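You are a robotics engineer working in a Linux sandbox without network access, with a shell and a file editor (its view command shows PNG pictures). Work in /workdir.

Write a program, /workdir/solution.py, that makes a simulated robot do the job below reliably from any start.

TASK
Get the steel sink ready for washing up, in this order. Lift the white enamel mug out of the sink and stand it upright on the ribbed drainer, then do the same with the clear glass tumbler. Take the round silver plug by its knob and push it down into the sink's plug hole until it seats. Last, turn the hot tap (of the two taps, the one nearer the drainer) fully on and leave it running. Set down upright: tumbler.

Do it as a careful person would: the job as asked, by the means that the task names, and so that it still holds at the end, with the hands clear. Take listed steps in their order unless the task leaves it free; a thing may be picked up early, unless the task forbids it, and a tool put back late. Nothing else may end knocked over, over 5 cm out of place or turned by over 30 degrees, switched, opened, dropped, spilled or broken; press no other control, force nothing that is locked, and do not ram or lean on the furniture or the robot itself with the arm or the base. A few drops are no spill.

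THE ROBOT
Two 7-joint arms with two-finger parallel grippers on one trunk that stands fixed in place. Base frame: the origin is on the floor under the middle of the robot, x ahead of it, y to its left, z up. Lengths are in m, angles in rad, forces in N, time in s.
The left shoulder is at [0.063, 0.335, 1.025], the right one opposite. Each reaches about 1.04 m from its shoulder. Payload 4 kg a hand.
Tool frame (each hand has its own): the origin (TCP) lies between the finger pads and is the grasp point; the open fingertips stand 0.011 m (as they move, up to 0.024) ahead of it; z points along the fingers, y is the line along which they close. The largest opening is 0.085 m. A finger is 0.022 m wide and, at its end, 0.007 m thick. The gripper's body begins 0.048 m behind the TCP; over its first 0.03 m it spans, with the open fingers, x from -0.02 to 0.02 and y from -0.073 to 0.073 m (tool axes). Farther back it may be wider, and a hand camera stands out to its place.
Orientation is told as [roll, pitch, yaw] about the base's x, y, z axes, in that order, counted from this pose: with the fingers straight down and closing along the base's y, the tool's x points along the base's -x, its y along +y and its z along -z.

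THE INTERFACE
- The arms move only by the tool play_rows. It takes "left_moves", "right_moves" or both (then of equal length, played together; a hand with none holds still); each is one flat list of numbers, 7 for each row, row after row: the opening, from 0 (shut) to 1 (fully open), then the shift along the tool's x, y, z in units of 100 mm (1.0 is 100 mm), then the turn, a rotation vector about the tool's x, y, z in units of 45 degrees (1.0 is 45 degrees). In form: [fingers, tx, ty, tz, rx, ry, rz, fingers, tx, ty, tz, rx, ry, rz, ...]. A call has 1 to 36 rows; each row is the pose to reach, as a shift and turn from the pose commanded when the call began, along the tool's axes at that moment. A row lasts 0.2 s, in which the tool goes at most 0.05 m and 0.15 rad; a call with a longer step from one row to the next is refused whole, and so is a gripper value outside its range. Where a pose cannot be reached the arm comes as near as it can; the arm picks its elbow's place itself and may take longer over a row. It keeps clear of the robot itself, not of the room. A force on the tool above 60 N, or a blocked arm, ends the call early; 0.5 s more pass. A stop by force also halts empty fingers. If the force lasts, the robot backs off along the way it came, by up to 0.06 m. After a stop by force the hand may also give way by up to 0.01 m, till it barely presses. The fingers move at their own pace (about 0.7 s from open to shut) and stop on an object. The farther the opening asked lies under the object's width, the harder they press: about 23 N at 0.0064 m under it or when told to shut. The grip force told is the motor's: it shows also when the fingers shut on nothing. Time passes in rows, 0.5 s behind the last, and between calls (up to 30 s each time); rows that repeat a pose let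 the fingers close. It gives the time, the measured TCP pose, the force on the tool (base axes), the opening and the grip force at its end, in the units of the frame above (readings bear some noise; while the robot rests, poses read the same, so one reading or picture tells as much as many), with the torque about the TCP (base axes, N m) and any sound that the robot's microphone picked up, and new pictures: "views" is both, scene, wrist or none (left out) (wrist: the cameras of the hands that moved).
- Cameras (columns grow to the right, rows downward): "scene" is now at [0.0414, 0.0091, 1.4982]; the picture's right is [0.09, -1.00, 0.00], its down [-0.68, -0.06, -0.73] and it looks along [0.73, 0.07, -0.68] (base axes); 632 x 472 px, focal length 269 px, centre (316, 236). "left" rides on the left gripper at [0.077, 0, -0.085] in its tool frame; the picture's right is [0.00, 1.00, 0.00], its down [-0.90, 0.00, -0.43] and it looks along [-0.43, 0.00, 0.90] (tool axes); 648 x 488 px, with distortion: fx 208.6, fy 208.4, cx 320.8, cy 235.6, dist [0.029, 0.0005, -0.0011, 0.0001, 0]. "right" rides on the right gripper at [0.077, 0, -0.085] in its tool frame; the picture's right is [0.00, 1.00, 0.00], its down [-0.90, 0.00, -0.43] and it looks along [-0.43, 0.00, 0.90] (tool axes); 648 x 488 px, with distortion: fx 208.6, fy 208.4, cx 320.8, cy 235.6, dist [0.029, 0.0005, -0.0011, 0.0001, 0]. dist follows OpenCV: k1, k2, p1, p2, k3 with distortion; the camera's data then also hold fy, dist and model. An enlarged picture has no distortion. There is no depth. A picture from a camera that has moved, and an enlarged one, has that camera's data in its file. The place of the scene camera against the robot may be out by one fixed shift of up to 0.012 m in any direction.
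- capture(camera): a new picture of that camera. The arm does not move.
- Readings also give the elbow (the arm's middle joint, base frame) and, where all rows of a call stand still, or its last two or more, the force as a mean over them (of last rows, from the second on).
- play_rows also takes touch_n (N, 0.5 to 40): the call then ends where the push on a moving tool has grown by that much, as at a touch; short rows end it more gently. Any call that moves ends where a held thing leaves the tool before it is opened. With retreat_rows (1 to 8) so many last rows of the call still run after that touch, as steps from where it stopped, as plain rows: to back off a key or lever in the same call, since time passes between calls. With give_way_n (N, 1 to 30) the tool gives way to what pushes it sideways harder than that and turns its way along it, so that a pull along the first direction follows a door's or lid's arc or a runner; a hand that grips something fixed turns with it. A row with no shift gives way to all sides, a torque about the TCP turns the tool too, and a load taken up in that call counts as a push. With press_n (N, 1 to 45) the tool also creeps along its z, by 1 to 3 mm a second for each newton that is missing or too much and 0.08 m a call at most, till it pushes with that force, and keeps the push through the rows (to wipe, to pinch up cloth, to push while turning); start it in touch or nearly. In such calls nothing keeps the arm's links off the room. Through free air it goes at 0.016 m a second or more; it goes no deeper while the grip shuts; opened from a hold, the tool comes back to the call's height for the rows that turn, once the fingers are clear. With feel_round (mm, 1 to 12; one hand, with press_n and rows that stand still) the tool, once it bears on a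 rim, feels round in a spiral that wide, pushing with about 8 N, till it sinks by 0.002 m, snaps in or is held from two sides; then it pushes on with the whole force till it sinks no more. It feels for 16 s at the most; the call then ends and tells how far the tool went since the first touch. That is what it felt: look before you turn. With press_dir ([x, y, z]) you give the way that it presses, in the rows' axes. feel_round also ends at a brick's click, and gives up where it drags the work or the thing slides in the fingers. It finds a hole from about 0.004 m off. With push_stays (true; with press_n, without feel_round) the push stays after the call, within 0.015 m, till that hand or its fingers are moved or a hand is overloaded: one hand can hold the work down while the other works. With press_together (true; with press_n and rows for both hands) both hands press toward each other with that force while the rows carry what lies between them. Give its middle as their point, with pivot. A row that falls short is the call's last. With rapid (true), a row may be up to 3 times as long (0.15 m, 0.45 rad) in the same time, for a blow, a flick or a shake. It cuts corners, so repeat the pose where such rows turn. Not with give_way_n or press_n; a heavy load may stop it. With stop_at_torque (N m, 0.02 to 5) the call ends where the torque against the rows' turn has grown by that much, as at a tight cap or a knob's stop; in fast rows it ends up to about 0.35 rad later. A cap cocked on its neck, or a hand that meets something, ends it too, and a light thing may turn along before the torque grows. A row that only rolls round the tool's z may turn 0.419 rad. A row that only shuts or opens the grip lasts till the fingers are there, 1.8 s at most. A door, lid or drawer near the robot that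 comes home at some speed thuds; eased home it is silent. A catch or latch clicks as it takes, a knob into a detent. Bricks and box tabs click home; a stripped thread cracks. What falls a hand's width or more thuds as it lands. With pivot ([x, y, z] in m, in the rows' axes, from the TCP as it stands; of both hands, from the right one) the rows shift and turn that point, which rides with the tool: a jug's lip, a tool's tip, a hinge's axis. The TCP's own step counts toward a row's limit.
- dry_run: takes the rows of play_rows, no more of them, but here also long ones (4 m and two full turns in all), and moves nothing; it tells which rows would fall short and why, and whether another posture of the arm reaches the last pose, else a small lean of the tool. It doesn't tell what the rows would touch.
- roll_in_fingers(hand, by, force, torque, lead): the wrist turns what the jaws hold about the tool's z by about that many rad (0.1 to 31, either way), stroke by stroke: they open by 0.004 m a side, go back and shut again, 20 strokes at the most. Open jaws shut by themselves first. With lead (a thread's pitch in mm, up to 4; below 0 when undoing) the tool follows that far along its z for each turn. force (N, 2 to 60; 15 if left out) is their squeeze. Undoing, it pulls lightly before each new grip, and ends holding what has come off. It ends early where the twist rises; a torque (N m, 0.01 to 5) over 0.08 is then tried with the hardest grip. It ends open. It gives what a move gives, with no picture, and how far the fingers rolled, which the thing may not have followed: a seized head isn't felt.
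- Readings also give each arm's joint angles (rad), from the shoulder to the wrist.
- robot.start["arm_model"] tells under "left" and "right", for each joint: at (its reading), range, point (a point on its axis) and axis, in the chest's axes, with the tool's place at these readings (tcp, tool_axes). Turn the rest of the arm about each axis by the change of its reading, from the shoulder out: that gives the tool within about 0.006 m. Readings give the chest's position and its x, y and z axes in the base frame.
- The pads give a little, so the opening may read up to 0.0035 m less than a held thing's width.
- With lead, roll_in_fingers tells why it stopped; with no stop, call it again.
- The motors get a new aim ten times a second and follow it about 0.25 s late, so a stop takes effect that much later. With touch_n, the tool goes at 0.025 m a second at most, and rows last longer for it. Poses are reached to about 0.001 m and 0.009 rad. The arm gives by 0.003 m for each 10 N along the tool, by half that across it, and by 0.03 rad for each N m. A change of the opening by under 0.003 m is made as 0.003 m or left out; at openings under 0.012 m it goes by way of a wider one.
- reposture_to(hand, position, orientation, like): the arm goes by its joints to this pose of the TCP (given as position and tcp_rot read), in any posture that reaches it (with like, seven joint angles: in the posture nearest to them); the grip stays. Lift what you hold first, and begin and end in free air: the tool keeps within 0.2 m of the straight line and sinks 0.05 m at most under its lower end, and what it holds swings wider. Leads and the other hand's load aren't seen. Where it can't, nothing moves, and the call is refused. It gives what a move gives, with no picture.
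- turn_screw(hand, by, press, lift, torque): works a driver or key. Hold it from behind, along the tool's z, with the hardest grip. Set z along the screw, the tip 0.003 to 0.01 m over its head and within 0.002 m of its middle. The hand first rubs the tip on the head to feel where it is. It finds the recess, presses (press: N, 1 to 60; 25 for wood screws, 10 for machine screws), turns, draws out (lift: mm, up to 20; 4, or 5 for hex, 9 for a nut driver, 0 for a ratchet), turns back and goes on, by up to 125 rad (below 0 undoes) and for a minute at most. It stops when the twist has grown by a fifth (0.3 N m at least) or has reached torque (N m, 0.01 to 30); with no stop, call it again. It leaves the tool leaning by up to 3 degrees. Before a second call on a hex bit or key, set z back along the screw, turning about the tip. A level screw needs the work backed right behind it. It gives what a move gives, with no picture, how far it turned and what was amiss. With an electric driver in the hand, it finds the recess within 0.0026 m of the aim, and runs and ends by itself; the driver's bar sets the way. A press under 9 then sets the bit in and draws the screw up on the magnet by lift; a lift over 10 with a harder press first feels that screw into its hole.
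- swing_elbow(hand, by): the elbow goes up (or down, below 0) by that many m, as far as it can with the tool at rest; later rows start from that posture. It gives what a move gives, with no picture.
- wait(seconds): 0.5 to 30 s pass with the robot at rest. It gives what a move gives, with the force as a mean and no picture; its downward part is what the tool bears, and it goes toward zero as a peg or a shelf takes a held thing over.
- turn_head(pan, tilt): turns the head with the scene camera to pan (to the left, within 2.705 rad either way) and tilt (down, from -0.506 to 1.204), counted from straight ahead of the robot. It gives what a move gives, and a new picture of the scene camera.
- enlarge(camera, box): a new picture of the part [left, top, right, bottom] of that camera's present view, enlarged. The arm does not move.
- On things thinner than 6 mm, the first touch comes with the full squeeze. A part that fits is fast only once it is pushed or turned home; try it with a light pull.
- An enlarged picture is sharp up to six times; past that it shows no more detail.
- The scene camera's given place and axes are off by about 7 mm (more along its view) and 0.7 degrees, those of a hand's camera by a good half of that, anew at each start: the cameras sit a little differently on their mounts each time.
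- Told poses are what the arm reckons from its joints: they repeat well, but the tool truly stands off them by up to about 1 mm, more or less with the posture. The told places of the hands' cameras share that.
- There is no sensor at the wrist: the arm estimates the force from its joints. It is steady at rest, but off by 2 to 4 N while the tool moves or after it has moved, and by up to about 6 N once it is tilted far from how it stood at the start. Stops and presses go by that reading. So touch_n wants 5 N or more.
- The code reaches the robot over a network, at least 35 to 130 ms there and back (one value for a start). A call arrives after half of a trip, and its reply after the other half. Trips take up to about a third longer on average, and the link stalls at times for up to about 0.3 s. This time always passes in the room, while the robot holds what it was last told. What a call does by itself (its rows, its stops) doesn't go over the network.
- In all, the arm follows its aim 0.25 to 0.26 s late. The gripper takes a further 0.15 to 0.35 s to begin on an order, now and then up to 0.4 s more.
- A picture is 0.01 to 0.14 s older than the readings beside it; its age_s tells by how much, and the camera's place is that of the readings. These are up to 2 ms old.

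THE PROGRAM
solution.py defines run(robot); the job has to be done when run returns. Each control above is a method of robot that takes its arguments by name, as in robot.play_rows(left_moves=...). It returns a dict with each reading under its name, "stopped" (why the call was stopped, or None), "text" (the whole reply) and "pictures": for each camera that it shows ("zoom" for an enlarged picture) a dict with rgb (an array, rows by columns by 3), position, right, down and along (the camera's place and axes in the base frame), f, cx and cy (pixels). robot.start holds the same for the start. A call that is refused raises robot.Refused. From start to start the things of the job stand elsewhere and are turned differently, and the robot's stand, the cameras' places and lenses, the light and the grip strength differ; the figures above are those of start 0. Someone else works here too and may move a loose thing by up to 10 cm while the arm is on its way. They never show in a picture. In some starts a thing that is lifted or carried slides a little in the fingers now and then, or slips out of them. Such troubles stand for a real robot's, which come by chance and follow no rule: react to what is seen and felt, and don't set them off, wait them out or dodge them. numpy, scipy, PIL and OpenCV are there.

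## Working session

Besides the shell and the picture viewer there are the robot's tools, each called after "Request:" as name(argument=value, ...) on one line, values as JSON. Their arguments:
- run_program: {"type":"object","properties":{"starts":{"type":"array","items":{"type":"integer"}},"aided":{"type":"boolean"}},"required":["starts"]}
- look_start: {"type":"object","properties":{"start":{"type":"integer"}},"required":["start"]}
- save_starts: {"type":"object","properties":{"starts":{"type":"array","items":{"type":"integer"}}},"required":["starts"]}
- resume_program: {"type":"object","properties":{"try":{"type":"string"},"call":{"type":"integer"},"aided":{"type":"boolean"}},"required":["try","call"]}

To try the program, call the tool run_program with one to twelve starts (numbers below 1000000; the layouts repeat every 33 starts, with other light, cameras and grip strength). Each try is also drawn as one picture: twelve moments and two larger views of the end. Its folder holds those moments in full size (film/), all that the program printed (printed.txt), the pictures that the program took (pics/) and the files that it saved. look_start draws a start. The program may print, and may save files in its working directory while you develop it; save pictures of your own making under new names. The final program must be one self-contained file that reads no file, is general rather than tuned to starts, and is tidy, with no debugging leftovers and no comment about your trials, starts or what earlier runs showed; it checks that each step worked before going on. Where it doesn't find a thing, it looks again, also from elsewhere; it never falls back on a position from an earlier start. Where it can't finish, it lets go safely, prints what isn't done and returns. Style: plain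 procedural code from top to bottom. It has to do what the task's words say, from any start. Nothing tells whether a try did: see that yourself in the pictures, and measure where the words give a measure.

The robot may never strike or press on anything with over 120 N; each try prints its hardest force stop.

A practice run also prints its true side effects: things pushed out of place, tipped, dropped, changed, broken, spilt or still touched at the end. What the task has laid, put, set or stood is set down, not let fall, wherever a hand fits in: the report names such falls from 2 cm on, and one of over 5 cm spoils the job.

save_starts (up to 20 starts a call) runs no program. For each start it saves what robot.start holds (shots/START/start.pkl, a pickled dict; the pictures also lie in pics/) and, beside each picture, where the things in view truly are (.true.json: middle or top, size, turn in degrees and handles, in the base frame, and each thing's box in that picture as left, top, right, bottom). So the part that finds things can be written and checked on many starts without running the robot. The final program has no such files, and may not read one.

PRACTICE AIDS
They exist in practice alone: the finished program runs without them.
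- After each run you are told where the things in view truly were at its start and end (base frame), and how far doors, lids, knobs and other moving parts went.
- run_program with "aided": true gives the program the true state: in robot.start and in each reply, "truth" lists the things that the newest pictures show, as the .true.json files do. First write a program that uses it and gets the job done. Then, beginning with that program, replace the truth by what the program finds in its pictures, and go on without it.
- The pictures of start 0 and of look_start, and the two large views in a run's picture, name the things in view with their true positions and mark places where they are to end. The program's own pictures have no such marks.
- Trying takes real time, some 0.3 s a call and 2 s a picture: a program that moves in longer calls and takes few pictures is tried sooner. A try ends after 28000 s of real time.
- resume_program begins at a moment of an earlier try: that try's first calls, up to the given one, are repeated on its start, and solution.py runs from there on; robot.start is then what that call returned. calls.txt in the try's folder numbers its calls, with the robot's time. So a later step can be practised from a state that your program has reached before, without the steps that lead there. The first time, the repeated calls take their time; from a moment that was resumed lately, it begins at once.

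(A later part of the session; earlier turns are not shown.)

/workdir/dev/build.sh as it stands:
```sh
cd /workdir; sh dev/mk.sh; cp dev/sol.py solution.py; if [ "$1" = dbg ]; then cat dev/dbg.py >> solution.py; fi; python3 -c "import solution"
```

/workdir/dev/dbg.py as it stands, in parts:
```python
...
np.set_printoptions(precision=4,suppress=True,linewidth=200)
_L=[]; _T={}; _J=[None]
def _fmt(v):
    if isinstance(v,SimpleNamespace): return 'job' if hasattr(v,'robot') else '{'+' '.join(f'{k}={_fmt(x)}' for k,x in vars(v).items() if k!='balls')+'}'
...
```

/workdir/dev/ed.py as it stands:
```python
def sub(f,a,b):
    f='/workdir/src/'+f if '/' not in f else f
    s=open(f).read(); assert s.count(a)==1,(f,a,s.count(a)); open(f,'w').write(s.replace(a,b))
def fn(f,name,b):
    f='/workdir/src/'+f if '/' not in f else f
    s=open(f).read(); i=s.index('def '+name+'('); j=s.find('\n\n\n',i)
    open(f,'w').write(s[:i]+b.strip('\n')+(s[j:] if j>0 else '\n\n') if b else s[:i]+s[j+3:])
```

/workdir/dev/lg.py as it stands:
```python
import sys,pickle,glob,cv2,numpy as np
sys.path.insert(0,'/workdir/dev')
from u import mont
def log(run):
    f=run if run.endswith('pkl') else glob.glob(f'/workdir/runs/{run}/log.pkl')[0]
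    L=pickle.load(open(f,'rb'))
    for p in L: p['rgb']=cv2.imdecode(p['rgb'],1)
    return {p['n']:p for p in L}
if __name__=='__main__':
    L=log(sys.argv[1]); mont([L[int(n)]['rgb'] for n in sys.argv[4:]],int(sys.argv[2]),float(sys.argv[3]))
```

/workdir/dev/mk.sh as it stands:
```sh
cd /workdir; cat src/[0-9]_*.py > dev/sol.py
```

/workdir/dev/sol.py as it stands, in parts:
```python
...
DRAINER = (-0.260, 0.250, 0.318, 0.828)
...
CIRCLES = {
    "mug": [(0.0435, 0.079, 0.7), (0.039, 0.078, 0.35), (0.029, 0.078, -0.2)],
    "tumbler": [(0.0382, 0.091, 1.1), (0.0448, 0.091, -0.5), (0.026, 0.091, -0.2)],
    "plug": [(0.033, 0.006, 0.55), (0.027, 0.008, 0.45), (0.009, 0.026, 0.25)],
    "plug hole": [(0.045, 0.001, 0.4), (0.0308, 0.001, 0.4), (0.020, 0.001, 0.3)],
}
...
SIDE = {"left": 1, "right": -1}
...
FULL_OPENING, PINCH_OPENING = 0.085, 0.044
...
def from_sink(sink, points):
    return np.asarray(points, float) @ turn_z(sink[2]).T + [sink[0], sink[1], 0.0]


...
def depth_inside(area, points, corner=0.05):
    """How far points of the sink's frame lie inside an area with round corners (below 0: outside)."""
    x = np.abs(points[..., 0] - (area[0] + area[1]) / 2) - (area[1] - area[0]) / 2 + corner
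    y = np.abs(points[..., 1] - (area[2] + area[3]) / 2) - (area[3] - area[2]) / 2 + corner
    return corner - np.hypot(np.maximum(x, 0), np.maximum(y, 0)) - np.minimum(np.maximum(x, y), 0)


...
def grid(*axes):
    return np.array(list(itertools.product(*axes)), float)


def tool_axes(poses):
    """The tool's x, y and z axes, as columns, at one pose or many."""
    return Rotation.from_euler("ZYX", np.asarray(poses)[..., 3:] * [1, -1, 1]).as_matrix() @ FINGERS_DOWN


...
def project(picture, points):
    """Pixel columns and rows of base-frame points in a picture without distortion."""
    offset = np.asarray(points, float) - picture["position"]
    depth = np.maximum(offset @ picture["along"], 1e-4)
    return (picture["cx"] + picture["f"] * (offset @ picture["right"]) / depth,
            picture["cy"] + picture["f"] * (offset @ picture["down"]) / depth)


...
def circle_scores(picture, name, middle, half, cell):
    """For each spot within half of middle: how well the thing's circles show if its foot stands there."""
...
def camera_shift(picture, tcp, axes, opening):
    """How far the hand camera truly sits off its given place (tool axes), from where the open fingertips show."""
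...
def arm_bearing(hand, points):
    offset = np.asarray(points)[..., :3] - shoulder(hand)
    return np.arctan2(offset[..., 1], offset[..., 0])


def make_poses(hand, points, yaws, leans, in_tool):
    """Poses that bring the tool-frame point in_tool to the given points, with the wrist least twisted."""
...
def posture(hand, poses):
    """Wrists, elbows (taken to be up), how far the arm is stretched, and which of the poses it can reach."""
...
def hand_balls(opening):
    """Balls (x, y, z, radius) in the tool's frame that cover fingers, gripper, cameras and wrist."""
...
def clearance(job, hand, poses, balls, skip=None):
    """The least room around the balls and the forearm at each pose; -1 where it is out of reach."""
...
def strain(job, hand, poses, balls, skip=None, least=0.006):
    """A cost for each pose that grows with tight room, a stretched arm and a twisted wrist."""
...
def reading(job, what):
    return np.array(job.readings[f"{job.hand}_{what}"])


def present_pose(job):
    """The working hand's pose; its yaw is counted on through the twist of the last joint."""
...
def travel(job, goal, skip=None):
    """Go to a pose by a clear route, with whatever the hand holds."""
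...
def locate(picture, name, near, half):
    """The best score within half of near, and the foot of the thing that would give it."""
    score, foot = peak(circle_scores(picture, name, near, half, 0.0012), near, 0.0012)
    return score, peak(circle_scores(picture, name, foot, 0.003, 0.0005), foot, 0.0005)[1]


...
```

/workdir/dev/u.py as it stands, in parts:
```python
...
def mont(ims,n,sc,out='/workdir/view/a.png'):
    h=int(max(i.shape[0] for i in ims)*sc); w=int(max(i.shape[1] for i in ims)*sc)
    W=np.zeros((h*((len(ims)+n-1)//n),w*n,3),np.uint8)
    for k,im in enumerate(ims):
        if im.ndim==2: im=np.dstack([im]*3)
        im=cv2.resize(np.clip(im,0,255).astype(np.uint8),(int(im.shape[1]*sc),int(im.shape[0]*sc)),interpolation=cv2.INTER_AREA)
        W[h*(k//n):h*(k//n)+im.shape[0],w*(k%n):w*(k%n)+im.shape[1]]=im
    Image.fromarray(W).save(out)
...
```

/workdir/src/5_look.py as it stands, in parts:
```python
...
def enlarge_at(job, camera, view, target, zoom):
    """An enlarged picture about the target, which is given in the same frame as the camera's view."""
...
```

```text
  232 feel_toward [ 0.7329 -0.2255  0.6781  0.3556 -0.     -0.002 ] 20 0.005 -> False at [ 0.7336 -0.2252  0.6778  0.3556  0.002  -0.002 ] F [-0.8 -0.9 -1.6] w 0.0376 el 1.1369
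  236 set_fingers 0.085 -> None at [ 0.6559 -0.2269  0.8088  0.0056 -0.003  -0.002 ] F [-1.1 -0.2 -0.1] w 0.0851 el 1.2791
  236 locate pic#131 plug [ 0.7328 -0.2256  0.617 ] 0.03 -> (1.024, [ 0.7302 -0.228   0.617 ]) ERR [0.2 0.  0.5] tilt 0 yaw 99.0
  236 inspect plug [ 0.7328 -0.2256  0.617 ] -> True {foot=[ 0.7302 -0.228   0.617 ] handle=None}
Done: seat the plug
  242 look_at_tap [0.0073 1.15   0.    ] -> ([ 0.9906 -0.137   1.076 ], 0) {'centre': [0.99, -0.138, 1.073], 'now': 0.0}
  246 feel_toward [ 0.9436 -0.1192  1.0858  0.0073  1.15    0.    ] 8 -> False at [ 0.9433 -0.1195  1.087   0.0046  1.152   0.001 ] F [-3.6 -3.9 -1.5] w 0.0 el 1.2771
  arc [0.9532, -0.156, 1.088] [-12.8, 1.3, 0.7]
  253 feel_toward [ 0.9832 -0.1558  1.088   0.0066  1.152   0.009 ] 15 0.002 -> True at [ 0.961  -0.1601  1.0882  0.0046  1.143   0.003 ] F [-6.6 -3.3  0. ] w 0.0 el 1.2758
  256 look_at_tap [0.0073 1.15   0.    ] -> ([ 0.9896 -0.137   1.076 ], 1.484) {'centre': [0.99, -0.138, 1.073], 'now': 85.0}
Done: turn the hot tap fully on

start 30: the program ran to its end; ended at 289 s after 161 calls; force stops 0; side effects: none; picture: runs/016_start30/film.png
truly, at the start (base frame, m): enamel mug middle [0.545, -0.116, 0.657], turned 3.0 degrees; catering sink drainer top [0.725, 0.345, 0.895], turned -90.0 degrees; tumbler middle [0.695, -0.341, 0.663], turned -47.0 degrees; plug middle [0.799, 0.22, 0.908], turned 167.0 degrees; catering sink plug hole top [0.73, -0.228, 0.617], turned -90.0 degrees; hot tap head middle [0.99, -0.138, 1.073], turned to 0.0 degrees (shut 0.0, open 85.0)
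truly, at the end (base frame, m): enamel mug middle [0.652, 0.347, 0.935], turned 24.0 degrees; catering sink drainer top [0.725, 0.345, 0.895], turned -90.0 degrees; tumbler middle [0.564, 0.176, 0.941], turned -12.0 degrees; plug middle [0.729, -0.228, 0.63], turned 127.0 degrees; catering sink plug hole top [0.73, -0.228, 0.617], turned -90.0 degrees; hot tap head middle [0.99, -0.138, 1.073], turned to 85.0 degrees (shut 0.0, open 85.0)
truly, parts that move: hot tap head turns from 0 (shut) to 85 (open) degrees: 0 at the start, 0 to 85 on the way, 85 at the end; cold tap head turns from 0 (shut) to 85 (open) degrees: 0 at the start, 0 to 0 on the way, 0 at the end
at [ 0.6798 -0.1722  0.6521  0.1776 -0.004  -0.001 ] F [-1.3  1.5 -2.6] w 0.0445 el 1.1611
  242 set_fingers 0 -> None at [ 0.6799 -0.1725  0.6522  0.1776 -0.003   0.005 ] F [-1.2  1.3 -1.5] w 0.0207 el 1.1609
    carry 137 244 [0.6801, -0.1714, 0.6921] 0.0207 21.0
  244 locate pic#138 plug [ 0.68   -0.1714  0.6571] 0.015 -> (0.6118, [ 0.6805 -0.1712  0.6571]) ERR [ 1.5 -0.2  0.6] tilt 0 yaw 137.0
    carry 139 246 [0.7283, -0.2286, 0.7019] 0.0207 20.9
  246 locate pic#140 plug [ 0.7282 -0.2286  0.6669] 0.015 -> (0.5635, [ 0.7285 -0.2281  0.6669]) ERR [ 0.5 -0.1  0.4] tilt 0 yaw 127.0
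    carry 141 248 [0.7293, -0.2285, 0.6724] 0.0207 20.9
    carry 142 250 [0.7305, -0.2276, 0.6523] 0.0207 20.7
  250 feel_toward [ 0.7291 -0.2281  0.637  -0.      0.      0.    ] 6 0.003 -> True at [ 0.7305 -0.2276  0.6523  0.0016 -0.      0.    ] F [ 0.7  0.9 -0.6] w 0.0207 el 1.124
    carry 143 254 [0.7306, -0.2282, 0.6474] 0.0207 20.6
  254 feel_toward [ 0.7305 -0.2276  0.6023  0.0016  0.      0.    ] 40 0.002 -> True at [ 0.7306 -0.2282  0.6474  0.0016 -0.      0.    ] F [-0.5  2.1  1.1] w 0.0207 el 1.12
    carry 144 255 [0.7291, -0.2279, 0.646] 0.0382 0.0
  255 set_fingers 0.038 -> None at [ 0.7291 -0.2279  0.646   0.0016 -0.002  -0.    ] F [ 0.4  2.2 -2.2] w 0.0382 el 1.12
  257 feel_toward [ 0.7306 -0.2282  0.6774  0.0016  0.      0.    ] 20 0.005 -> False at [ 0.7315 -0.2284  0.6784  0.0016 -0.      0.    ] F [-0.5  1.  -2.2] w 0.0382 el 1.1409
  262 set_fingers 0.085 -> None at [ 0.6509 -0.2286  0.8084  0.0016  0.003   0.    ] F [-1.5  2.  -1.7] w 0.085 el 1.2841
  262 locate pic#149 plug [ 0.729  -0.2279  0.617 ] 0.03 -> (0.9965, [ 0.729  -0.2284  0.617 ]) ERR [ 0.  -0.4  0.5] tilt 0 yaw 127.0
  262 inspect plug [ 0.729  -0.2279  0.617 ] -> True {foot=[ 0.729  -0.2284  0.617 ] handle=None}
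Done: seat the plug
  267 look_at_tap [0.0025 1.15   0.    ] -> ([ 0.9901 -0.138   1.076 ], 0) {'centre': [0.99, -0.138, 1.073], 'now': 0.0}
  271 feel_toward [ 0.9432 -0.1201  1.0858  0.0025  1.15    0.    ] 8 -> False at [ 0.9429 -0.1202  1.0846  0.0046  1.15    0.002 ] F [ 0.9  1.2 -1.7] w 0.0 el 1.278
  arc [0.9538, -0.1582, 1.089] [-8.5, 5.5, -0.5]
  279 feel_toward [ 0.9838 -0.1581  1.089   0.0086  1.143  -0.003 ] 15 0.002 -> True at [ 0.9621 -0.1623  1.0894  0.0106  1.136  -0.012 ] F [-3.1  0.7 -1.2] w 0.0 el 1.275
  282 look_at_tap [0.0025 1.15   0.    ] -> ([ 0.9903 -0.1382  1.076 ], 1.484) {'centre': [0.99, -0.138, 1.073], 'now': 85.0}
Done: turn the hot tap fully on

start 31: the program ran to its end; ended at 219 s after 126 calls; force stops 0; side effects: none; picture: runs/016_start31/film.png
truly, at the start (base frame, m): enamel mug middle [0.611, -0.462, 0.657], turned 42.0 degrees; tumbler middle [0.298, -0.555, 0.663], turned 96.0 degrees; plug middle [0.875, -0.054, 0.908], turned -80.0 degrees; catering sink plug hole top [0.568, -0.535, 0.617], turned -135.0 degrees; hot tap head middle [0.815, -0.656, 1.073], turned to 0.0 degrees (shut 0.0, open 85.0)
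truly, at the end (base frame, m): enamel mug middle [0.849, -0.235, 0.935], turned 59.0 degrees; catering sink drainer top [0.969, -0.127, 0.895], turned -135.0 degrees; tumbler middle [0.729, -0.124, 0.941], turned -131.0 degrees; plug middle [0.566, -0.535, 0.63], turned -99.0 degrees; catering sink plug hole top [0.568, -0.535, 0.617], turned -135.0 degrees; hot tap head middle [0.815, -0.656, 1.073], turned to 85.0 degrees (shut 0.0, open 85.0)
truly, parts that move: hot tap head turns from 0 (shut) to 85 (open) degrees: 0 at the start, 0 to 85 on the way, 85 at the end; cold tap head turns from 0 (shut) to 85 (open) degrees: 0 at the start, 0 to 0 on the way, 0 at the end
.3976  0.6517 -0.1796  0.002  -0.    ] F [-0.2 -0.1  0.8] w 0.044 el 1.2069
  168 set_fingers 0 -> None at [ 0.631  -0.3975  0.652  -0.1776  0.002  -0.    ] F [-0.2  0.1  0.8] w 0.0205 el 1.207
    carry 102 170 [0.6302, -0.3977, 0.6918] 0.0205 44.2
  170 locate pic#103 plug [ 0.6302 -0.3977  0.6568] 0.015 -> (0.6517, [ 0.63   -0.3982  0.6568]) ERR [ 1.  -1.2  0.3] tilt 0 yaw -89.0
    carry 104 172 [0.5658, -0.5343, 0.7021] 0.0205 43.8
  172 locate pic#105 plug [ 0.5657 -0.5345  0.6671] 0.015 -> (0.6359, [ 0.5648 -0.5345  0.6671]) ERR [-0.2 -0.5 -0.4] tilt 0 yaw -100.0
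    carry 106 174 [0.5662, -0.5352, 0.6716] 0.0205 44.4
    carry 107 176 [0.5671, -0.5352, 0.6521] 0.0205 43.4
  176 feel_toward [ 0.5662 -0.535   0.637  -0.3491  0.      0.    ] 6 0.003 -> True at [ 0.5671 -0.5352  0.6521 -0.3486 -0.      0.002 ] F [-0.7 -1.4  1.5] w 0.0205 el 1.222
    carry 108 180 [0.5679, -0.5356, 0.6473] 0.0205 43.5
  180 feel_toward [ 0.5671 -0.5352  0.6021 -0.3486  0.      0.002 ] 40 0.002 -> True at [ 0.5679 -0.5356  0.6473 -0.3506 -0.      0.    ] F [-1.5 -1.4  4.5] w 0.0205 el 1.2182
    carry 109 181 [0.5663, -0.5354, 0.6464] 0.0375 0.0
  181 set_fingers 0.038 -> None at [ 0.5663 -0.5354  0.6464 -0.3526 -0.      0.    ] F [-0.6 -2.1  0.4] w 0.0375 el 1.2182
  183 feel_toward [ 0.5679 -0.5356  0.6773 -0.3506  0.      0.    ] 20 0.005 -> False at [ 0.5688 -0.5352  0.6773 -0.3506 -0.      0.    ] F [-0.1 -2.  -1.1] w 0.0375 el 1.24
  189 set_fingers 0.085 -> None at [ 0.5119 -0.4828  0.8087 -0.7836 -0.007   0.002 ] F [-0.5 -0.5  0. ] w 0.0853 el 1.3479
  189 locate pic#114 plug [ 0.5663 -0.5354  0.617 ] 0.03 -> (1.016, [ 0.5646 -0.5352  0.617 ]) ERR [-1.4 -0.2  0.5] tilt 0 yaw -99.0
  189 inspect plug [ 0.5663 -0.5354  0.617 ] -> True {foot=[ 0.5646 -0.5352  0.617 ] handle=None}
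Done: seat the plug
  195 look_at_tap [-0.7851  1.15    0.    ] -> ([ 0.814  -0.6555  1.076 ], 0.7941) {'centre': [0.815, -0.656, 1.073], 'now': 0.0}
  200 feel_toward [ 0.7933 -0.6096  1.0858 -0.7851  1.15    0.    ] 8 -> False at [ 0.7935 -0.6097  1.0857 -0.7836  1.148   0.    ] F [0.7 1.8 0.6] w 0.0 el 1.322
  arc [0.7733, -0.6424, 1.0875] [-2.7, 13.3, 0.6]
  208 feel_toward [ 0.7945 -0.6636  1.0875 -0.7856  1.147   0.008 ] 15 0.002 -> True at [ 0.777  -0.6536  1.0882 -0.7996  1.147   0.012 ] F [-1.3  6.4  1.5] w 0.0 el 1.331
  211 look_at_tap [-0.7851  1.15    0.    ] -> ([ 0.8143 -0.6555  1.076 ], 0.7069) {'centre': [0.815, -0.656, 1.073], 'now': 85.0}
Done: turn the hot tap fully on
```

```bash
cd /workdir
cd dev; python3 - <<'EOF'
from ed import *
sub('/workdir/dev/dbg.py',"_L=[]; _T={}; _J=[None]\n","""_L=[]; _T={}; _J=[None]; _print=print
def print(*a):
    with open('log.txt','a') as f: _print(*a,file=f)
    if str(a[0]).startswith(('Try','Not','Could')): _print(*a)
""")
EOF
cd ..; grep -e 'Trying' -e '! call' runs/016_start*/printed.txt | grep -v start12/ | cut -c1-220; grep -h match_sink runs/016_*/printed.txt | awk '{for(i=1;i<=NF;i++) if($i=="->") printf "%s ", $(i+1)} END{print ""}'; grep -h camera_shift runs/016_*/printed.txt | awk '{for(i=1;i<=NF;i++) if($i=="->") printf "%s ", $(i+1)} END{print ""}'; grep -B3 Trying runs/016_start*/printed.txt | grep -v start12/ | grep -e locate -e feel | cut -c6-230
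```

```text
runs/016_start16/printed.txt:Trying again: the tumbler is no longer where it was.
runs/016_start30/printed.txt:Trying again: the plug is no longer where it was.
runs/016_start4/printed.txt:Trying again: the tumbler is no longer where it was.
(0.7571, (0.5172, (0.6674, (0.5032, (0.5775, (0.6888, (0.5043, (0.7249, (0.5306, (0.7478, (0.5832, (0.7176, (0.5372, (0.7031, (0.5565, (0.752, (0.5028, (0.6894, (0.5456, (0.7512, (0.5247, (0.7202, (0.5115, 
(0.4474, (0.4487, (0.4581, (0.4286, (0.462, (0.4215, (0.4233, (0.4613, (0.4493, (0.4206, (0.4216, (0.4073, (0.3954, (0.4391, (0.4424, (0.4574, (0.4545, (0.456, (0.4507, (0.4522, (0.4562, 
016_start16/printed.txt-  133 locate pic#67 tumbler [ 0.5747 -0.4051  0.617 ] 0.02 -> (0.2492, [ 0.5523 -0.4253  0.617 ]) ERR [22.3 26.7  0. ] tilt 0 yaw -96.0
016_start30/printed.txt-  174 locate pic#93 plug [0.8007 0.2189 0.895 ] 0.02 -> (0.8424, [0.8007 0.2189 0.895 ]) ERR [ 1.7 -1.1  0.5] tilt 0 yaw 167.0
016_start30/printed.txt-  176 locate pic#95 plug [0.8007 0.2189 0.895 ] 0.02 -> (0.2655, [0.7925 0.2167 0.895 ]) ERR [-67.5  21.7   0.5] tilt 0 yaw 166.0
016_start4/printed.txt-  146 locate pic#72 tumbler [ 0.6268 -0.3182  0.617 ] 0.02 -> (0.2054, [ 0.6126 -0.2968  0.617 ]) ERR [  0.6 -20.8   0. ] tilt 0 yaw 40.0
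```

```bash
cd /workdir/dev && sh mk.sh && cat > t9.py <<'EOF'
from sol import *
np.set_printoptions(precision=3,suppress=True,linewidth=200)
for S in ([.748,.355,.785],[.568,-.535,-.785],[.73,-.128,0],[.73,-.278,0]):
  job=SimpleNamespace(sink=np.array(S),things={},hand='left')
  for hand in SIDE:
    o=[]
    for x, y in ((-0.14, 0.45), (-0.115, 0.48), (-0.085, 0.44), (-0.06, 0.46)):
        place = from_sink(job.sink, [x, y, 1.06]); p=np.array([[*place, arm_bearing(hand, place), 0.8, 0]])
        o.append((posture(hand,p)[2][0],clearance(job,hand,p,hand_balls(.085))[0]))
    print(S,hand,np.array(o).ravel())
EOF
python3 t9.py
```

```text
[0.748, 0.355, 0.785] left [ 0.286 -1.     0.298 -1.     0.316  0.146  0.331  0.146]
[0.748, 0.355, 0.785] right [ 0.768 -1.     0.802 -1.     0.81  -1.     0.839 -1.   ]
[0.568, -0.535, -0.785] left [ 0.68   0.146  0.709  0.146  0.728 -1.     0.755 -1.   ]
[0.568, -0.535, -0.785] right [0.59  0.146 0.625 0.146 0.607 0.146 0.635 0.146]
[0.73, -0.128, 0] left [0.395 0.146 0.415 0.146 0.439 0.146 0.459 0.146]
[0.73, -0.128, 0] right [ 0.669  0.146  0.705  0.146  0.695  0.146  0.724 -1.   ]
[0.73, -0.278, 0] left [0.414 0.146 0.427 0.146 0.459 0.146 0.475 0.146]
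[0.73, -0.278, 0] right [0.567 0.146 0.602 0.146 0.598 0.146 0.627 0.146]
```

```bash
cd /workdir/dev && python3 - <<'EOF'
from ed import *
fn('5_look.py','true_up_camera','''
def true_up_camera(job):
    """Measure how the working hand's camera sits on its mount, with the dark fingers against bright steel."""
    job.opening[job.hand] = FULL_OPENING
    local = grid(np.arange(-0.14, 0.1, 0.03), (-0.05, 0.0, 0.05, 0.44, 0.47, 0.5), [1.06])
    places = from_sink(job.sink, local)
    poses = make_poses(job.hand, places, arm_bearing(job.hand, places), 0.8, np.zeros(3))
    costs = (strain(job, job.hand, poses, hand_balls(FULL_OPENING)) + (depth_inside(DRAINER, local) < 0)
             + np.abs(posture(job.hand, poses)[2] - 0.45))
    pictures = []
    for goal in poses[np.argsort(costs)[:5]]:
        travel(job, goal)
        pose = present_pose(job)
        pictures.append(enlarge_at(job, job.hand, job.mounts[job.hand], np.zeros(3), 2.8))
        if len(pictures) > 1:
            blend = {**pictures[-1], "rgb": np.mean([picture["rgb"] for picture in pictures], axis=0)}
            contrast, shift = camera_shift(blend, pose[:3], tool_axes(pose), float(reading(job, "grip_width")))
            if contrast > 0.35:
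                job.camera_shifts[job.hand] = shift
                return
    job.camera_shifts[job.hand] = np.zeros(3)
''')
EOF
sh build.sh dbg
```

```text
(no output)
```

Request:
run_program(starts=[12,5,6,7,9,10,13,14,15,17,18,19], aided=true)

```text
start 12: the program ran to its end; ended at 196 s after 109 calls; force stops 0; side effects: none; picture: runs/017_start12/film.png
truly, at the start (base frame, m): enamel mug middle [0.686, 0.534, 0.657], turned -42.0 degrees; catering sink drainer top [0.339, 0.757, 0.895], turned -45.0 degrees; tumbler middle [0.595, 0.382, 0.663], turned -94.0 degrees; plug middle [0.267, 0.542, 0.908], turned -98.0 degrees; catering sink plug hole top [0.748, 0.355, 0.617], turned -45.0 degrees; hot tap head middle [0.868, 0.603, 1.073], turned to 0.0 degrees (shut 0.0, open 85.0)
truly, at the end (base frame, m): enamel mug middle [0.522, 0.751, 0.935], turned 25.0 degrees; catering sink drainer top [0.339, 0.757, 0.895], turned -45.0 degrees; tumbler middle [0.307, 0.777, 0.941], turned -43.0 degrees; plug middle [0.749, 0.355, 0.63], turned -147.0 degrees; catering sink plug hole top [0.748, 0.355, 0.617], turned -45.0 degrees; hot tap head middle [0.868, 0.603, 1.073], turned to 85.0 degrees (shut 0.0, open 85.0)
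truly, parts that move: hot tap head turns from 0 (shut) to 85 (open) degrees: 0 at the start, 0 to 85 on the way, 85 at the end; cold tap head turns from 0 (shut) to 85 (open) degrees: 0 at the start, 0 to 0 on the way, 0 at the end

start 5: the program ran to its end; ended at 296 s after 152 calls; force stops 0; side effects: none; picture: runs/017_start5/film.png
truly, at the start (base frame, m): enamel mug middle [0.595, -0.062, 0.657], turned -95.0 degrees; catering sink drainer top [0.725, 0.345, 0.895], turned -90.0 degrees; tumbler middle [0.8, -0.307, 0.663], turned 46.0 degrees; plug middle [0.524, 0.352, 0.908], turned -35.0 degrees; catering sink plug hole top [0.73, -0.228, 0.617], turned -90.0 degrees; hot tap head middle [0.99, -0.138, 1.073], turned to 0.0 degrees (shut 0.0, open 85.0)
truly, at the end (base frame, m): enamel mug middle [0.69, 0.465, 0.935], turned 4.0 degrees; catering sink drainer top [0.725, 0.345, 0.895], turned -90.0 degrees; tumbler middle [0.555, 0.187, 0.941], turned 101.0 degrees; plug middle [0.729, -0.228, 0.63], turned -87.0 degrees; catering sink plug hole top [0.73, -0.228, 0.617], turned -90.0 degrees; hot tap head middle [0.99, -0.138, 1.073], turned to 85.0 degrees (shut 0.0, open 85.0); glasswasher start button middle [0.482, 0.88, 1.061], slid to -0.0 (shut 0.0, open 0.002)
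truly, parts that move: hot tap head turns from 0 (shut) to 85 (open) degrees: 0 at the start, 0 to 85 on the way, 85 at the end; glasswasher start button slides from 0 (shut) to 2 (open) mm: -0 at the start, -0 to -0 on the way, -0 at the end; cold tap head turns from 0 (shut) to 85 (open) degrees: 0 at the start, 0 to 0 on the way, 0 at the end

start 6: the program ran to its end; ended at 286 s after 156 calls; force stops 0; side effects: none; picture: runs/017_start6/film.png
truly, at the start (base frame, m): enamel mug middle [0.872, -0.146, 0.657], turned 146.0 degrees; catering sink drainer top [0.725, 0.295, 0.895], turned -90.0 degrees; tumbler middle [0.801, -0.438, 0.663], turned 89.0 degrees; plug middle [0.58, 0.327, 0.908], turned 57.0 degrees; catering sink plug hole top [0.73, -0.278, 0.617], turned -90.0 degrees; hot tap head middle [0.99, -0.188, 1.073], turned to 0.0 degrees (shut 0.0, open 85.0)
truly, at the end (base frame, m): enamel mug middle [0.716, 0.163, 0.935], turned -172.0 degrees; catering sink drainer top [0.725, 0.295, 0.895], turned -90.0 degrees; tumbler middle [0.56, 0.133, 0.941], turned 121.0 degrees; plug middle [0.73, -0.277, 0.63], turned -3.0 degrees; catering sink plug hole top [0.73, -0.278, 0.617], turned -90.0 degrees; hot tap head middle [0.99, -0.188, 1.073], turned to 85.0 degrees (shut 0.0, open 85.0); glasswasher start button middle [0.482, 0.83, 1.061], slid to -0.0 (shut 0.0, open 0.002)
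truly, parts that move: hot tap head turns from 0 (shut) to 85 (open) degrees: 0 at the start, 0 to 85 on the way, 85 at the end; glasswasher start button slides from 0 (shut) to 2 (open) mm: -0 at the start, -0 to -0 on the way, -0 at the end; cold tap head turns from 0 (shut) to 85 (open) degrees: 0 at the start, 0 to 0 on the way, 0 at the end

start 7: the program ran to its end; ended at 304 s after 167 calls; force stops 0; side effects: none; picture: runs/017_start7/film.png
truly, at the start (base frame, m): enamel mug middle [0.659, 0.002, 0.657], turned -96.0 degrees; catering sink drainer top [0.725, 0.445, 0.895], turned -90.0 degrees; tumbler middle [0.835, -0.172, 0.663], turned 1.0 degrees; plug middle [0.635, 0.264, 0.908], turned 146.0 degrees; catering sink plug hole top [0.73, -0.128, 0.617], turned -90.0 degrees; hot tap head middle [0.99, -0.038, 1.073], turned to 0.0 degrees (shut 0.0, open 85.0)
truly, at the end (base frame, m): enamel mug middle [0.606, 0.472, 0.935], turned -55.0 degrees; catering sink drainer top [0.725, 0.445, 0.895], turned -90.0 degrees; tumbler middle [0.761, 0.396, 0.941], turned 3.0 degrees; plug middle [0.73, -0.128, 0.63], turned 116.0 degrees; catering sink plug hole top [0.73, -0.128, 0.617], turned -90.0 degrees; hot tap head middle [0.99, -0.038, 1.073], turned to 85.0 degrees (shut 0.0, open 85.0)
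truly, parts that move: hot tap head turns from 0 (shut) to 85 (open) degrees: 0 at the start, 0 to 85 on the way, 85 at the end; cold tap head turns from 0 (shut) to 85 (open) degrees: 0 at the start, 0 to 0 on the way, 0 at the end
Trying again: the plug is no longer where it was.

start 9: the program ran to its end; ended at 292 s after 148 calls; force stops 0; side effects: none; picture: runs/017_start9/film.png
truly, at the start (base frame, m): enamel mug middle [0.872, -0.13, 0.657], turned 19.0 degrees; catering sink drainer top [0.725, 0.345, 0.895], turned -90.0 degrees; tumbler middle [0.783, -0.282, 0.663], turned -44.0 degrees; plug middle [0.607, 0.319, 0.908], turned 131.0 degrees; catering sink plug hole top [0.73, -0.228, 0.617], turned -90.0 degrees; hot tap head middle [0.99, -0.138, 1.073], turned to 0.0 degrees (shut 0.0, open 85.0)
truly, at the end (base frame, m): enamel mug middle [0.724, 0.192, 0.935], turned 40.0 degrees; catering sink drainer top [0.725, 0.345, 0.895], turned -90.0 degrees; tumbler middle [0.563, 0.177, 0.941], turned -32.0 degrees; plug middle [0.73, -0.227, 0.63], turned 82.0 degrees; catering sink plug hole top [0.73, -0.228, 0.617], turned -90.0 degrees; hot tap head middle [0.99, -0.138, 1.073], turned to 85.0 degrees (shut 0.0, open 85.0)
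truly, parts that move: hot tap head turns from 0 (shut) to 85 (open) degrees: 0 at the start, 0 to 85 on the way, 85 at the end; cold tap head turns from 0 (shut) to 85 (open) degrees: 0 at the start, 0 to 0 on the way, 0 at the end

start 10: the program ran to its end; ended at 299 s after 150 calls; force stops 0; side effects: none; picture: runs/017_start10/film.png
truly, at the start (base frame, m): enamel mug middle [0.603, -0.118, 0.657], turned 43.0 degrees; catering sink drainer top [0.725, 0.345, 0.895], turned -90.0 degrees; tumbler middle [0.74, -0.286, 0.663], turned 74.0 degrees; plug middle [0.542, 0.396, 0.908], turned 34.0 degrees; catering sink plug hole top [0.73, -0.228, 0.617], turned -90.0 degrees; hot tap head middle [0.99, -0.138, 1.073], turned to 0.0 degrees (shut 0.0, open 85.0)
truly, at the end (base frame, m): enamel mug middle [0.683, 0.274, 0.935], turned 81.0 degrees; catering sink drainer top [0.725, 0.345, 0.895], turned -90.0 degrees; tumbler middle [0.565, 0.183, 0.941], turned 88.0 degrees; plug middle [0.727, -0.228, 0.63], turned -19.0 degrees; catering sink plug hole top [0.73, -0.228, 0.617], turned -90.0 degrees; hot tap head middle [0.99, -0.138, 1.073], turned to 85.0 degrees (shut 0.0, open 85.0)
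truly, parts that move: hot tap head turns from 0 (shut) to 85 (open) degrees: 0 at the start, 0 to 85 on the way, 85 at the end; cold tap head turns from 0 (shut) to 85 (open) degrees: 0 at the start, 0 to 0 on the way, 0 at the end

start 13: the program ran to its end; ended at 237 s after 122 calls; force stops 0; side effects: none; picture: runs/017_start13/film.png
truly, at the start (base frame, m): enamel mug middle [0.716, -0.101, 0.657], turned 164.0 degrees; catering sink drainer top [0.725, 0.295, 0.895], turned -90.0 degrees; tumbler middle [0.704, -0.48, 0.663], turned 89.0 degrees; plug middle [0.511, 0.097, 0.908], turned 175.0 degrees; catering sink plug hole top [0.73, -0.278, 0.617], turned -90.0 degrees; hot tap head middle [0.99, -0.188, 1.073], turned to 0.0 degrees (shut 0.0, open 85.0)
truly, at the end (base frame, m): enamel mug middle [0.746, 0.169, 0.935], turned 170.0 degrees; catering sink drainer top [0.725, 0.295, 0.895], turned -90.0 degrees; tumbler middle [0.601, 0.255, 0.941], turned 173.0 degrees; plug middle [0.729, -0.278, 0.63], turned 135.0 degrees; catering sink plug hole top [0.73, -0.278, 0.617], turned -90.0 degrees; hot tap head middle [0.99, -0.188, 1.073], turned to 85.0 degrees (shut 0.0, open 85.0)
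truly, parts that move: hot tap head turns from 0 (shut) to 85 (open) degrees: 0 at the start, 0 to 85 on the way, 85 at the end; cold tap head turns from 0 (shut) to 85 (open) degrees: 0 at the start, 0 to 0 on the way, 0 at the end

start 14: the program ran to its end; ended at 257 s after 130 calls; force stops 0; side effects: none; picture: runs/017_start14/film.png
truly, at the start (base frame, m): enamel mug middle [0.6, -0.251, 0.657], turned -106.0 degrees; catering sink drainer top [0.725, 0.296, 0.895], turned -90.0 degrees; tumbler middle [0.88, -0.48, 0.663], turned -65.0 degrees; plug middle [0.556, 0.066, 0.908], turned 15.0 degrees; catering sink plug hole top [0.73, -0.277, 0.617], turned -90.0 degrees; hot tap head middle [0.99, -0.187, 1.073], turned to 0.0 degrees (shut 0.0, open 85.0)
truly, at the end (base frame, m): enamel mug middle [0.764, 0.281, 0.935], turned -62.0 degrees; catering sink drainer top [0.725, 0.296, 0.895], turned -90.0 degrees; tumbler middle [0.552, 0.294, 0.941], turned -16.0 degrees; plug middle [0.73, -0.277, 0.63], turned -29.0 degrees; catering sink plug hole top [0.73, -0.277, 0.617], turned -90.0 degrees; hot tap head middle [0.99, -0.187, 1.073], turned to 85.0 degrees (shut 0.0, open 85.0)
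truly, parts that move: hot tap head turns from 0 (shut) to 85 (open) degrees: 0 at the start, 0 to 85 on the way, 85 at the end; cold tap head turns from 0 (shut) to 85 (open) degrees: 0 at the start, 0 to 0 on the way, 0 at the end

start 15: the program ran to its end; ended at 233 s after 120 calls; force stops 0; side effects: none; picture: runs/017_start15/film.png
truly, at the start (base frame, m): enamel mug middle [0.826, -0.203, 0.657], turned 134.0 degrees; catering sink drainer top [0.725, 0.345, 0.895], turned -90.0 degrees; tumbler middle [0.643, -0.231, 0.663], turned 75.0 degrees; plug middle [0.6, 0.187, 0.908], turned 99.0 degrees; catering sink plug hole top [0.73, -0.228, 0.617], turned -90.0 degrees; hot tap head middle [0.99, -0.138, 1.073], turned to 0.0 degrees (shut 0.0, open 85.0)
truly, at the end (base frame, m): enamel mug middle [0.551, 0.337, 0.935], turned 163.0 degrees; catering sink drainer top [0.725, 0.345, 0.895], turned -90.0 degrees; tumbler middle [0.761, 0.304, 0.941], turned 105.0 degrees; plug middle [0.73, -0.231, 0.63], turned 79.0 degrees; catering sink plug hole top [0.73, -0.228, 0.617], turned -90.0 degrees; hot tap head middle [0.99, -0.138, 1.073], turned to 85.0 degrees (shut 0.0, open 85.0)
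truly, parts that move: hot tap head turns from 0 (shut) to 85 (open) degrees: 0 at the start, 0 to 85 on the way, 85 at the end; cold tap head turns from 0 (shut) to 85 (open) degrees: 0 at the start, 0 to 0 on the way, 0 at the end

start 17: the program ran to its end; ended at 326 s after 175 calls; force stops 0; side effects: none; picture: runs/017_start17/film.png
truly, at the start (base frame, m): enamel mug middle [0.638, -0.034, 0.657], turned -83.0 degrees; catering sink drainer top [0.725, 0.345, 0.895], turned -90.0 degrees; tumbler middle [0.779, -0.226, 0.663], turned 100.0 degrees; plug middle [0.67, 0.198, 0.908], turned -142.0 degrees; catering sink plug hole top [0.73, -0.228, 0.617], turned -90.0 degrees; hot tap head middle [0.99, -0.138, 1.073], turned to 0.0 degrees (shut 0.0, open 85.0)
truly, at the end (base frame, m): enamel mug middle [0.611, 0.378, 0.935], turned -14.0 degrees; catering sink drainer top [0.725, 0.345, 0.895], turned -90.0 degrees; tumbler middle [0.718, 0.502, 0.941], turned 76.0 degrees; plug middle [0.729, -0.227, 0.63], turned 177.0 degrees; catering sink plug hole top [0.73, -0.228, 0.617], turned -90.0 degrees; hot tap head middle [0.99, -0.138, 1.073], turned to 85.0 degrees (shut 0.0, open 85.0)
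truly, parts that move: hot tap head turns from 0 (shut) to 85 (open) degrees: 0 at the start, 0 to 85 on the way, 85 at the end; cold tap head turns from 0 (shut) to 85 (open) degrees: 0 at the start, 0 to 0 on the way, 0 at the end

start 18: the program ran to its end; ended at 261 s after 163 calls; force stops 0; side effects: none; picture: runs/017_start18/film.png
truly, at the start (base frame, m): enamel mug middle [0.559, -0.326, 0.657], turned -98.0 degrees; catering sink drainer top [0.725, 0.345, 0.895], turned -90.0 degrees; tumbler middle [0.665, -0.283, 0.663], turned 84.0 degrees; plug middle [0.663, 0.184, 0.908], turned -113.0 degrees; catering sink plug hole top [0.73, -0.228, 0.617], turned -90.0 degrees; hot tap head middle [0.99, -0.138, 1.073], turned to 0.0 degrees (shut 0.0, open 85.0)
truly, at the end (base frame, m): enamel mug middle [0.809, 0.33, 0.935], turned -52.0 degrees; catering sink drainer top [0.725, 0.345, 0.895], turned -90.0 degrees; tumbler middle [0.597, 0.383, 0.941], turned 115.0 degrees; plug middle [0.517, -0.074, 0.63], turned -147.0 degrees; catering sink plug hole top [0.73, -0.228, 0.617], turned -90.0 degrees; hot tap head middle [0.99, -0.138, 1.073], turned to 0.0 degrees (shut 0.0, open 85.0)
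truly, parts that move: hot tap head turns from 0 (shut) to 85 (open) degrees: 0 at the start, 0 to 0 on the way, 0 at the end; cold tap head turns from 0 (shut) to 85 (open) degrees: 0 at the start, 0 to 0 on the way, 0 at the end
Trying again: the plug is no longer where it was.
Trying again: the plug is no longer where it was.
Trying again: the plug is no longer where it was.
Trying again: the plug is no longer where it was.
Trying again: the plug is no longer where it was.
Trying again: the plug is no longer where it was.
Trying again: the plug is no longer where it was.
Not done: seat the plug; turn the hot tap fully on

start 19: the program ran to its end; ended at 326 s after 184 calls; force stops 0; side effects: none; picture: runs/017_start19/film.png
truly, at the start (base frame, m): enamel mug middle [0.783, -0.253, 0.657], turned 158.0 degrees; catering sink drainer top [0.725, 0.395, 0.895], turned -90.0 degrees; tumbler middle [0.556, -0.061, 0.663], turned -76.0 degrees; plug middle [0.643, 0.263, 0.908], turned 170.0 degrees; catering sink plug hole top [0.73, -0.178, 0.617], turned -90.0 degrees; hot tap head middle [0.99, -0.088, 1.073], turned to 0.0 degrees (shut 0.0, open 85.0)
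truly, at the end (base frame, m): enamel mug middle [0.801, 0.381, 0.935], turned -113.0 degrees; catering sink drainer top [0.725, 0.395, 0.895], turned -90.0 degrees; tumbler middle [0.639, 0.512, 0.941], turned -8.0 degrees; plug middle [0.729, -0.178, 0.63], turned 150.0 degrees; catering sink plug hole top [0.73, -0.178, 0.617], turned -90.0 degrees; hot tap head middle [0.99, -0.088, 1.073], turned to 85.0 degrees (shut 0.0, open 85.0)
truly, parts that move: hot tap head turns from 0 (shut) to 85 (open) degrees: 0 at the start, 0 to 85 on the way, 85 at the end; cold tap head turns from 0 (shut) to 85 (open) degrees: 0 at the start, 0 to 0 on the way, 0 at the end
Trying again: the mug is no longer where it was.
```

```bash
cd /workdir && grep -n -e 'plug' runs/017_start18/log.txt | grep -v -e inspect -e Trying | cut -c1-250 | head -22
```

```text
5:  38 locate pic#19 plug [0.6626 0.1832 0.895 ] 0.03 -> (0.8782, [0.6626 0.1832 0.895 ]) ERR [-0.4 -0.8  0.5] tilt 0 yaw -113.0
64:  154 locate pic#84 plug hole [ 0.7271 -0.2326  0.617 ] 0.04 -> (1.021, [ 0.7283 -0.2278  0.617 ]) ERR [-1.7  0.2  0. ] tilt None yaw -90.0
65:  159 locate pic#87 plug [0.6626 0.1832 0.895 ] 0.03 -> (0.8792, [0.6631 0.1832 0.895 ]) ERR [ 0.1 -0.8  0.5] tilt 0 yaw -113.0
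67:  159 plan_carry plug [0.6631 0.1832 0.895 ] [[ 0.7283 -0.2278  0.617 ]] [0.] 0.3 -> None 
68:  159 plan_carry plug [0.6631 0.1832 0.895 ] arr(12, 3) arr(12,) -> {cost=0.0937 hand=left held=[-0.     0.     0.035] take=[ 0.6631  0.1832  0.93   -0.1745  0.      0.    ] put=[ 0.5973 -0.0824  0.652  -0.6981  0.      0.    ] spot=[ 0.5973 -0.08
69:  161 locate pic#89 plug [0.6631 0.1832 0.895 ] 0.02 -> (0.8301, [0.6626 0.1832 0.895 ]) ERR [-0.4 -0.8  0.5] tilt 0 yaw -113.0
70:  162 locate pic#91 plug [0.6626 0.1832 0.895 ] 0.02 -> (0.8611, [0.6633 0.1832 0.895 ]) ERR [ 0.3 -0.8  0.5] tilt 0 yaw -113.0
74:  168 locate pic#95 plug [0.6635 0.1834 0.9353] 0.015 -> (0.5326, [0.6638 0.1834 0.9353]) ERR [0.8 0.4 0.8] tilt 0 yaw -113.0
78:  176 locate pic#99 plug [ 0.5967 -0.0812  0.6663] 0.015 -> (0.5205, [ 0.5989 -0.0829  0.6663]) ERR [ 1.9 -1.9  3.8] tilt 0 yaw -148.0
87:  189 locate pic#108 plug [ 0.5976 -0.0828  0.617 ] 0.03 -> (1.08, [ 0.5971 -0.0835  0.617 ]) ERR [-0.9 -0.5  0.5] tilt 0 yaw -148.0
89:  189 plan_carry plug [ 0.5971 -0.0835  0.617 ] [[ 0.7283 -0.2278  0.617 ]] [0.] 0.3 -> {cost=0.0716 hand=right held=[-0.     0.     0.035] take=[ 0.5971 -0.0835  0.652   0.5236  0.      0.    ] put=[ 0.7283 -0.2278  0.652   0.3491  0.      0.    
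90:  206 locate pic#115 plug [ 0.5971 -0.0835  0.617 ] 0.02 -> (1.078, [ 0.5971 -0.0825  0.617 ]) ERR [-0.9  0.5  0.5] tilt 0 yaw -148.0
91:  208 locate pic#117 plug [ 0.5971 -0.0825  0.617 ] 0.02 -> (0.3187, [ 0.6178 -0.0759  0.617 ]) ERR [100.8  -1.9   0.5] tilt 0 yaw -147.0
96:  215 locate pic#122 plug [ 0.5971 -0.0825  0.617 ] 0.03 -> (0.1663, [ 0.5771 -0.0728  0.617 ]) ERR [60.1  1.2  0.5] tilt 0 yaw -147.0
98:  223 locate pic#128 plug [ 0.7332 -0.2241  0.617 ] 0.03 -> (0.8631, [ 0.7206 -0.2265  0.617 ]) ERR [ 203.6 -152.5    0.5] tilt 0 yaw -147.0
100:  223 plan_carry plug [ 0.7206 -0.2265  0.617 ] [[ 0.7283 -0.2278  0.617 ]] [0.] 0.3 -> {cost=0.01549 hand=right held=[-0.     0.     0.035] take=[ 0.7206 -0.2265  0.652   0.1745  0.      0.    ] put=[ 0.7283 -0.2278  0.652  -0.      0.      0.  
101:  224 locate pic#130 plug [ 0.7206 -0.2265  0.617 ] 0.02 -> (0.9493, [ 0.7292 -0.231   0.617 ]) ERR [ 212.2 -157.     0.5] tilt 0 yaw -147.0
105:  228 locate pic#134 plug [ 0.7206 -0.2265  0.617 ] 0.03 -> (0.8651, [ 0.7299 -0.234   0.617 ]) ERR [ 212.9 -160.     0.5] tilt 0 yaw -147.0
107:  228 plan_carry plug [ 0.7299 -0.234   0.617 ] [[ 0.7283 -0.2278  0.617 ]] [0.] 0.3 -> {cost=0.01628 hand=right held=[-0.     0.     0.035] take=[ 0.7299 -0.234   0.652   0.1745  0.      0.    ] put=[ 0.7283 -0.2278  0.652  -0.      0.      0.  
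108:  230 locate pic#136 plug [ 0.7299 -0.234   0.617 ] 0.02 -> (0.9267, [ 0.7281 -0.2258  0.617 ]) ERR [ 211.1 -151.8    0.5] tilt 0 yaw -147.0
112:  234 locate pic#140 plug [ 0.7299 -0.234   0.617 ] 0.03 -> (0.8667, [ 0.7207 -0.2285  0.617 ]) ERR [ 203.7 -154.5    0.5] tilt 0 yaw -147.0
114:  234 plan_carry plug [ 0.7207 -0.2285  0.617 ] [[ 0.7283 -0.2278  0.617 ]] [0.] 0.3 -> {cost=0.01567 hand=right held=[-0.     0.     0.035] take=[ 0.7207 -0.2285  0.652   0.1745  0.      0.    ] put=[ 0.7283 -0.2278  0.652  -0.      0.      0.  
```

```bash
cd /workdir/dev && cat > t10.py <<'EOF'
from lg import *
ims=[]
L=log('017_start18'); ims+=[L[n]['rgb'] for n in (84,108,117,128)]
for r in ('016_start1','016_start3','017_start15','017_start12'):
    L=log(r); ns=[n for n,p in L.items() if 'inspect' in p['by']]; ims.append(L[ns[-1]]['rgb'])
mont([i[80:-80,130:-130] for i in ims],4,.9)
EOF
python3 t10.py
```

```text
(no output)
```

View /workdir/view/a.png

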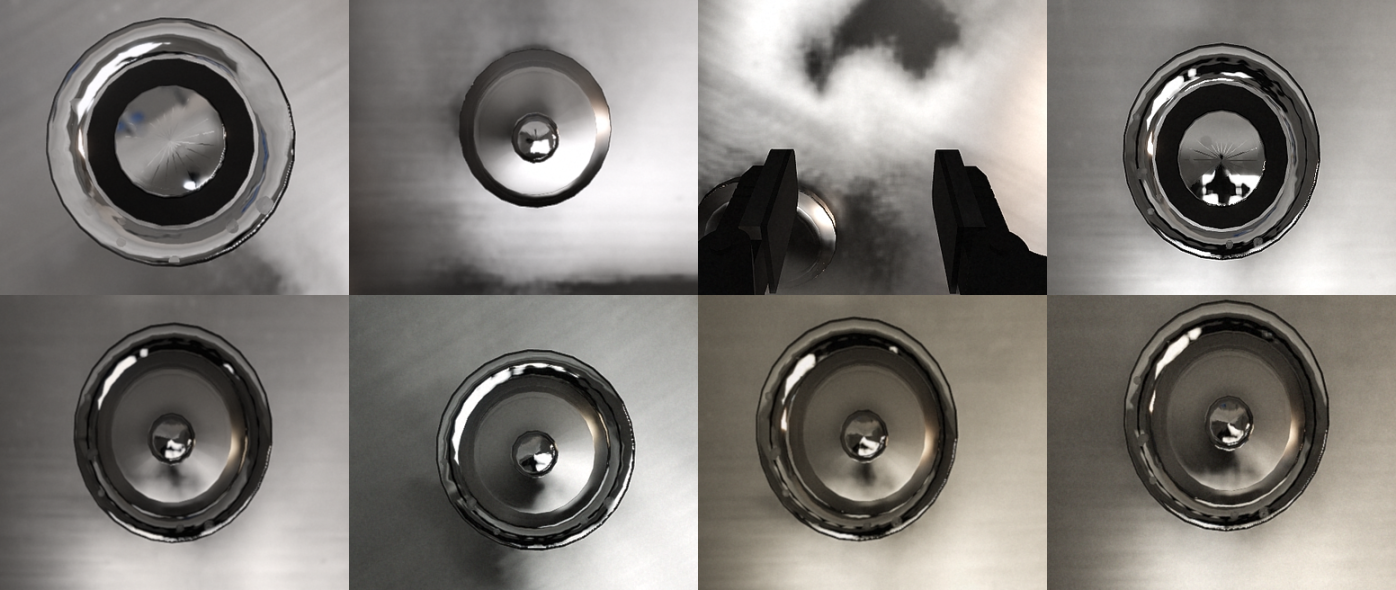

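```bash
cd /workdir/dev && cat > t11.py <<'EOF'
from lg import *
from sol import *
import sol,os
CIRCLES['ring']=[(.020,.001,1.)]; CIRCLES['knob']=[(.009,.026,1.)]
o={}
for r in sorted(glob.glob('/workdir/runs/01[67]_*')):
    L=log(os.path.basename(r))
    for n,p in L.items():
        if not({'inspect','find_plug_hole'}&set(p['by'])) or 'plug' not in p['truth']: continue
        T=p['truth']; h=np.array(T['catering sink plug hole']['top']); pl=np.array(T['plug']['centre'])-[0,0,.013]
        for nm,c in (('hole',h),('plug',pl)):
            u,v=project(p,c+[0,0,.027*(nm=='plug')])
            if np.hypot(u-324,v-244)>40: continue
            same=np.linalg.norm(h-pl)<.02
            if same and nm=='hole': continue
            _,f=locate(p,'plug',c,.02)
            o.setdefault('in' if same else nm,[]).append([circle_scores(p,'ring',f,.015,.0008).max(),circle_scores(p,'knob',f,.003,.0008).max()])
for k,v in o.items(): print(k,len(v),np.min(v,0).round(2),np.max(v,0).round(2))
EOF
python3 t11.py
```

```text
plug 61 [0.38 0.56] [0.62 0.88]
hole 29 [0.88 0.16] [0.95 0.56]
in 22 [0.5  0.75] [0.61 0.85]
```

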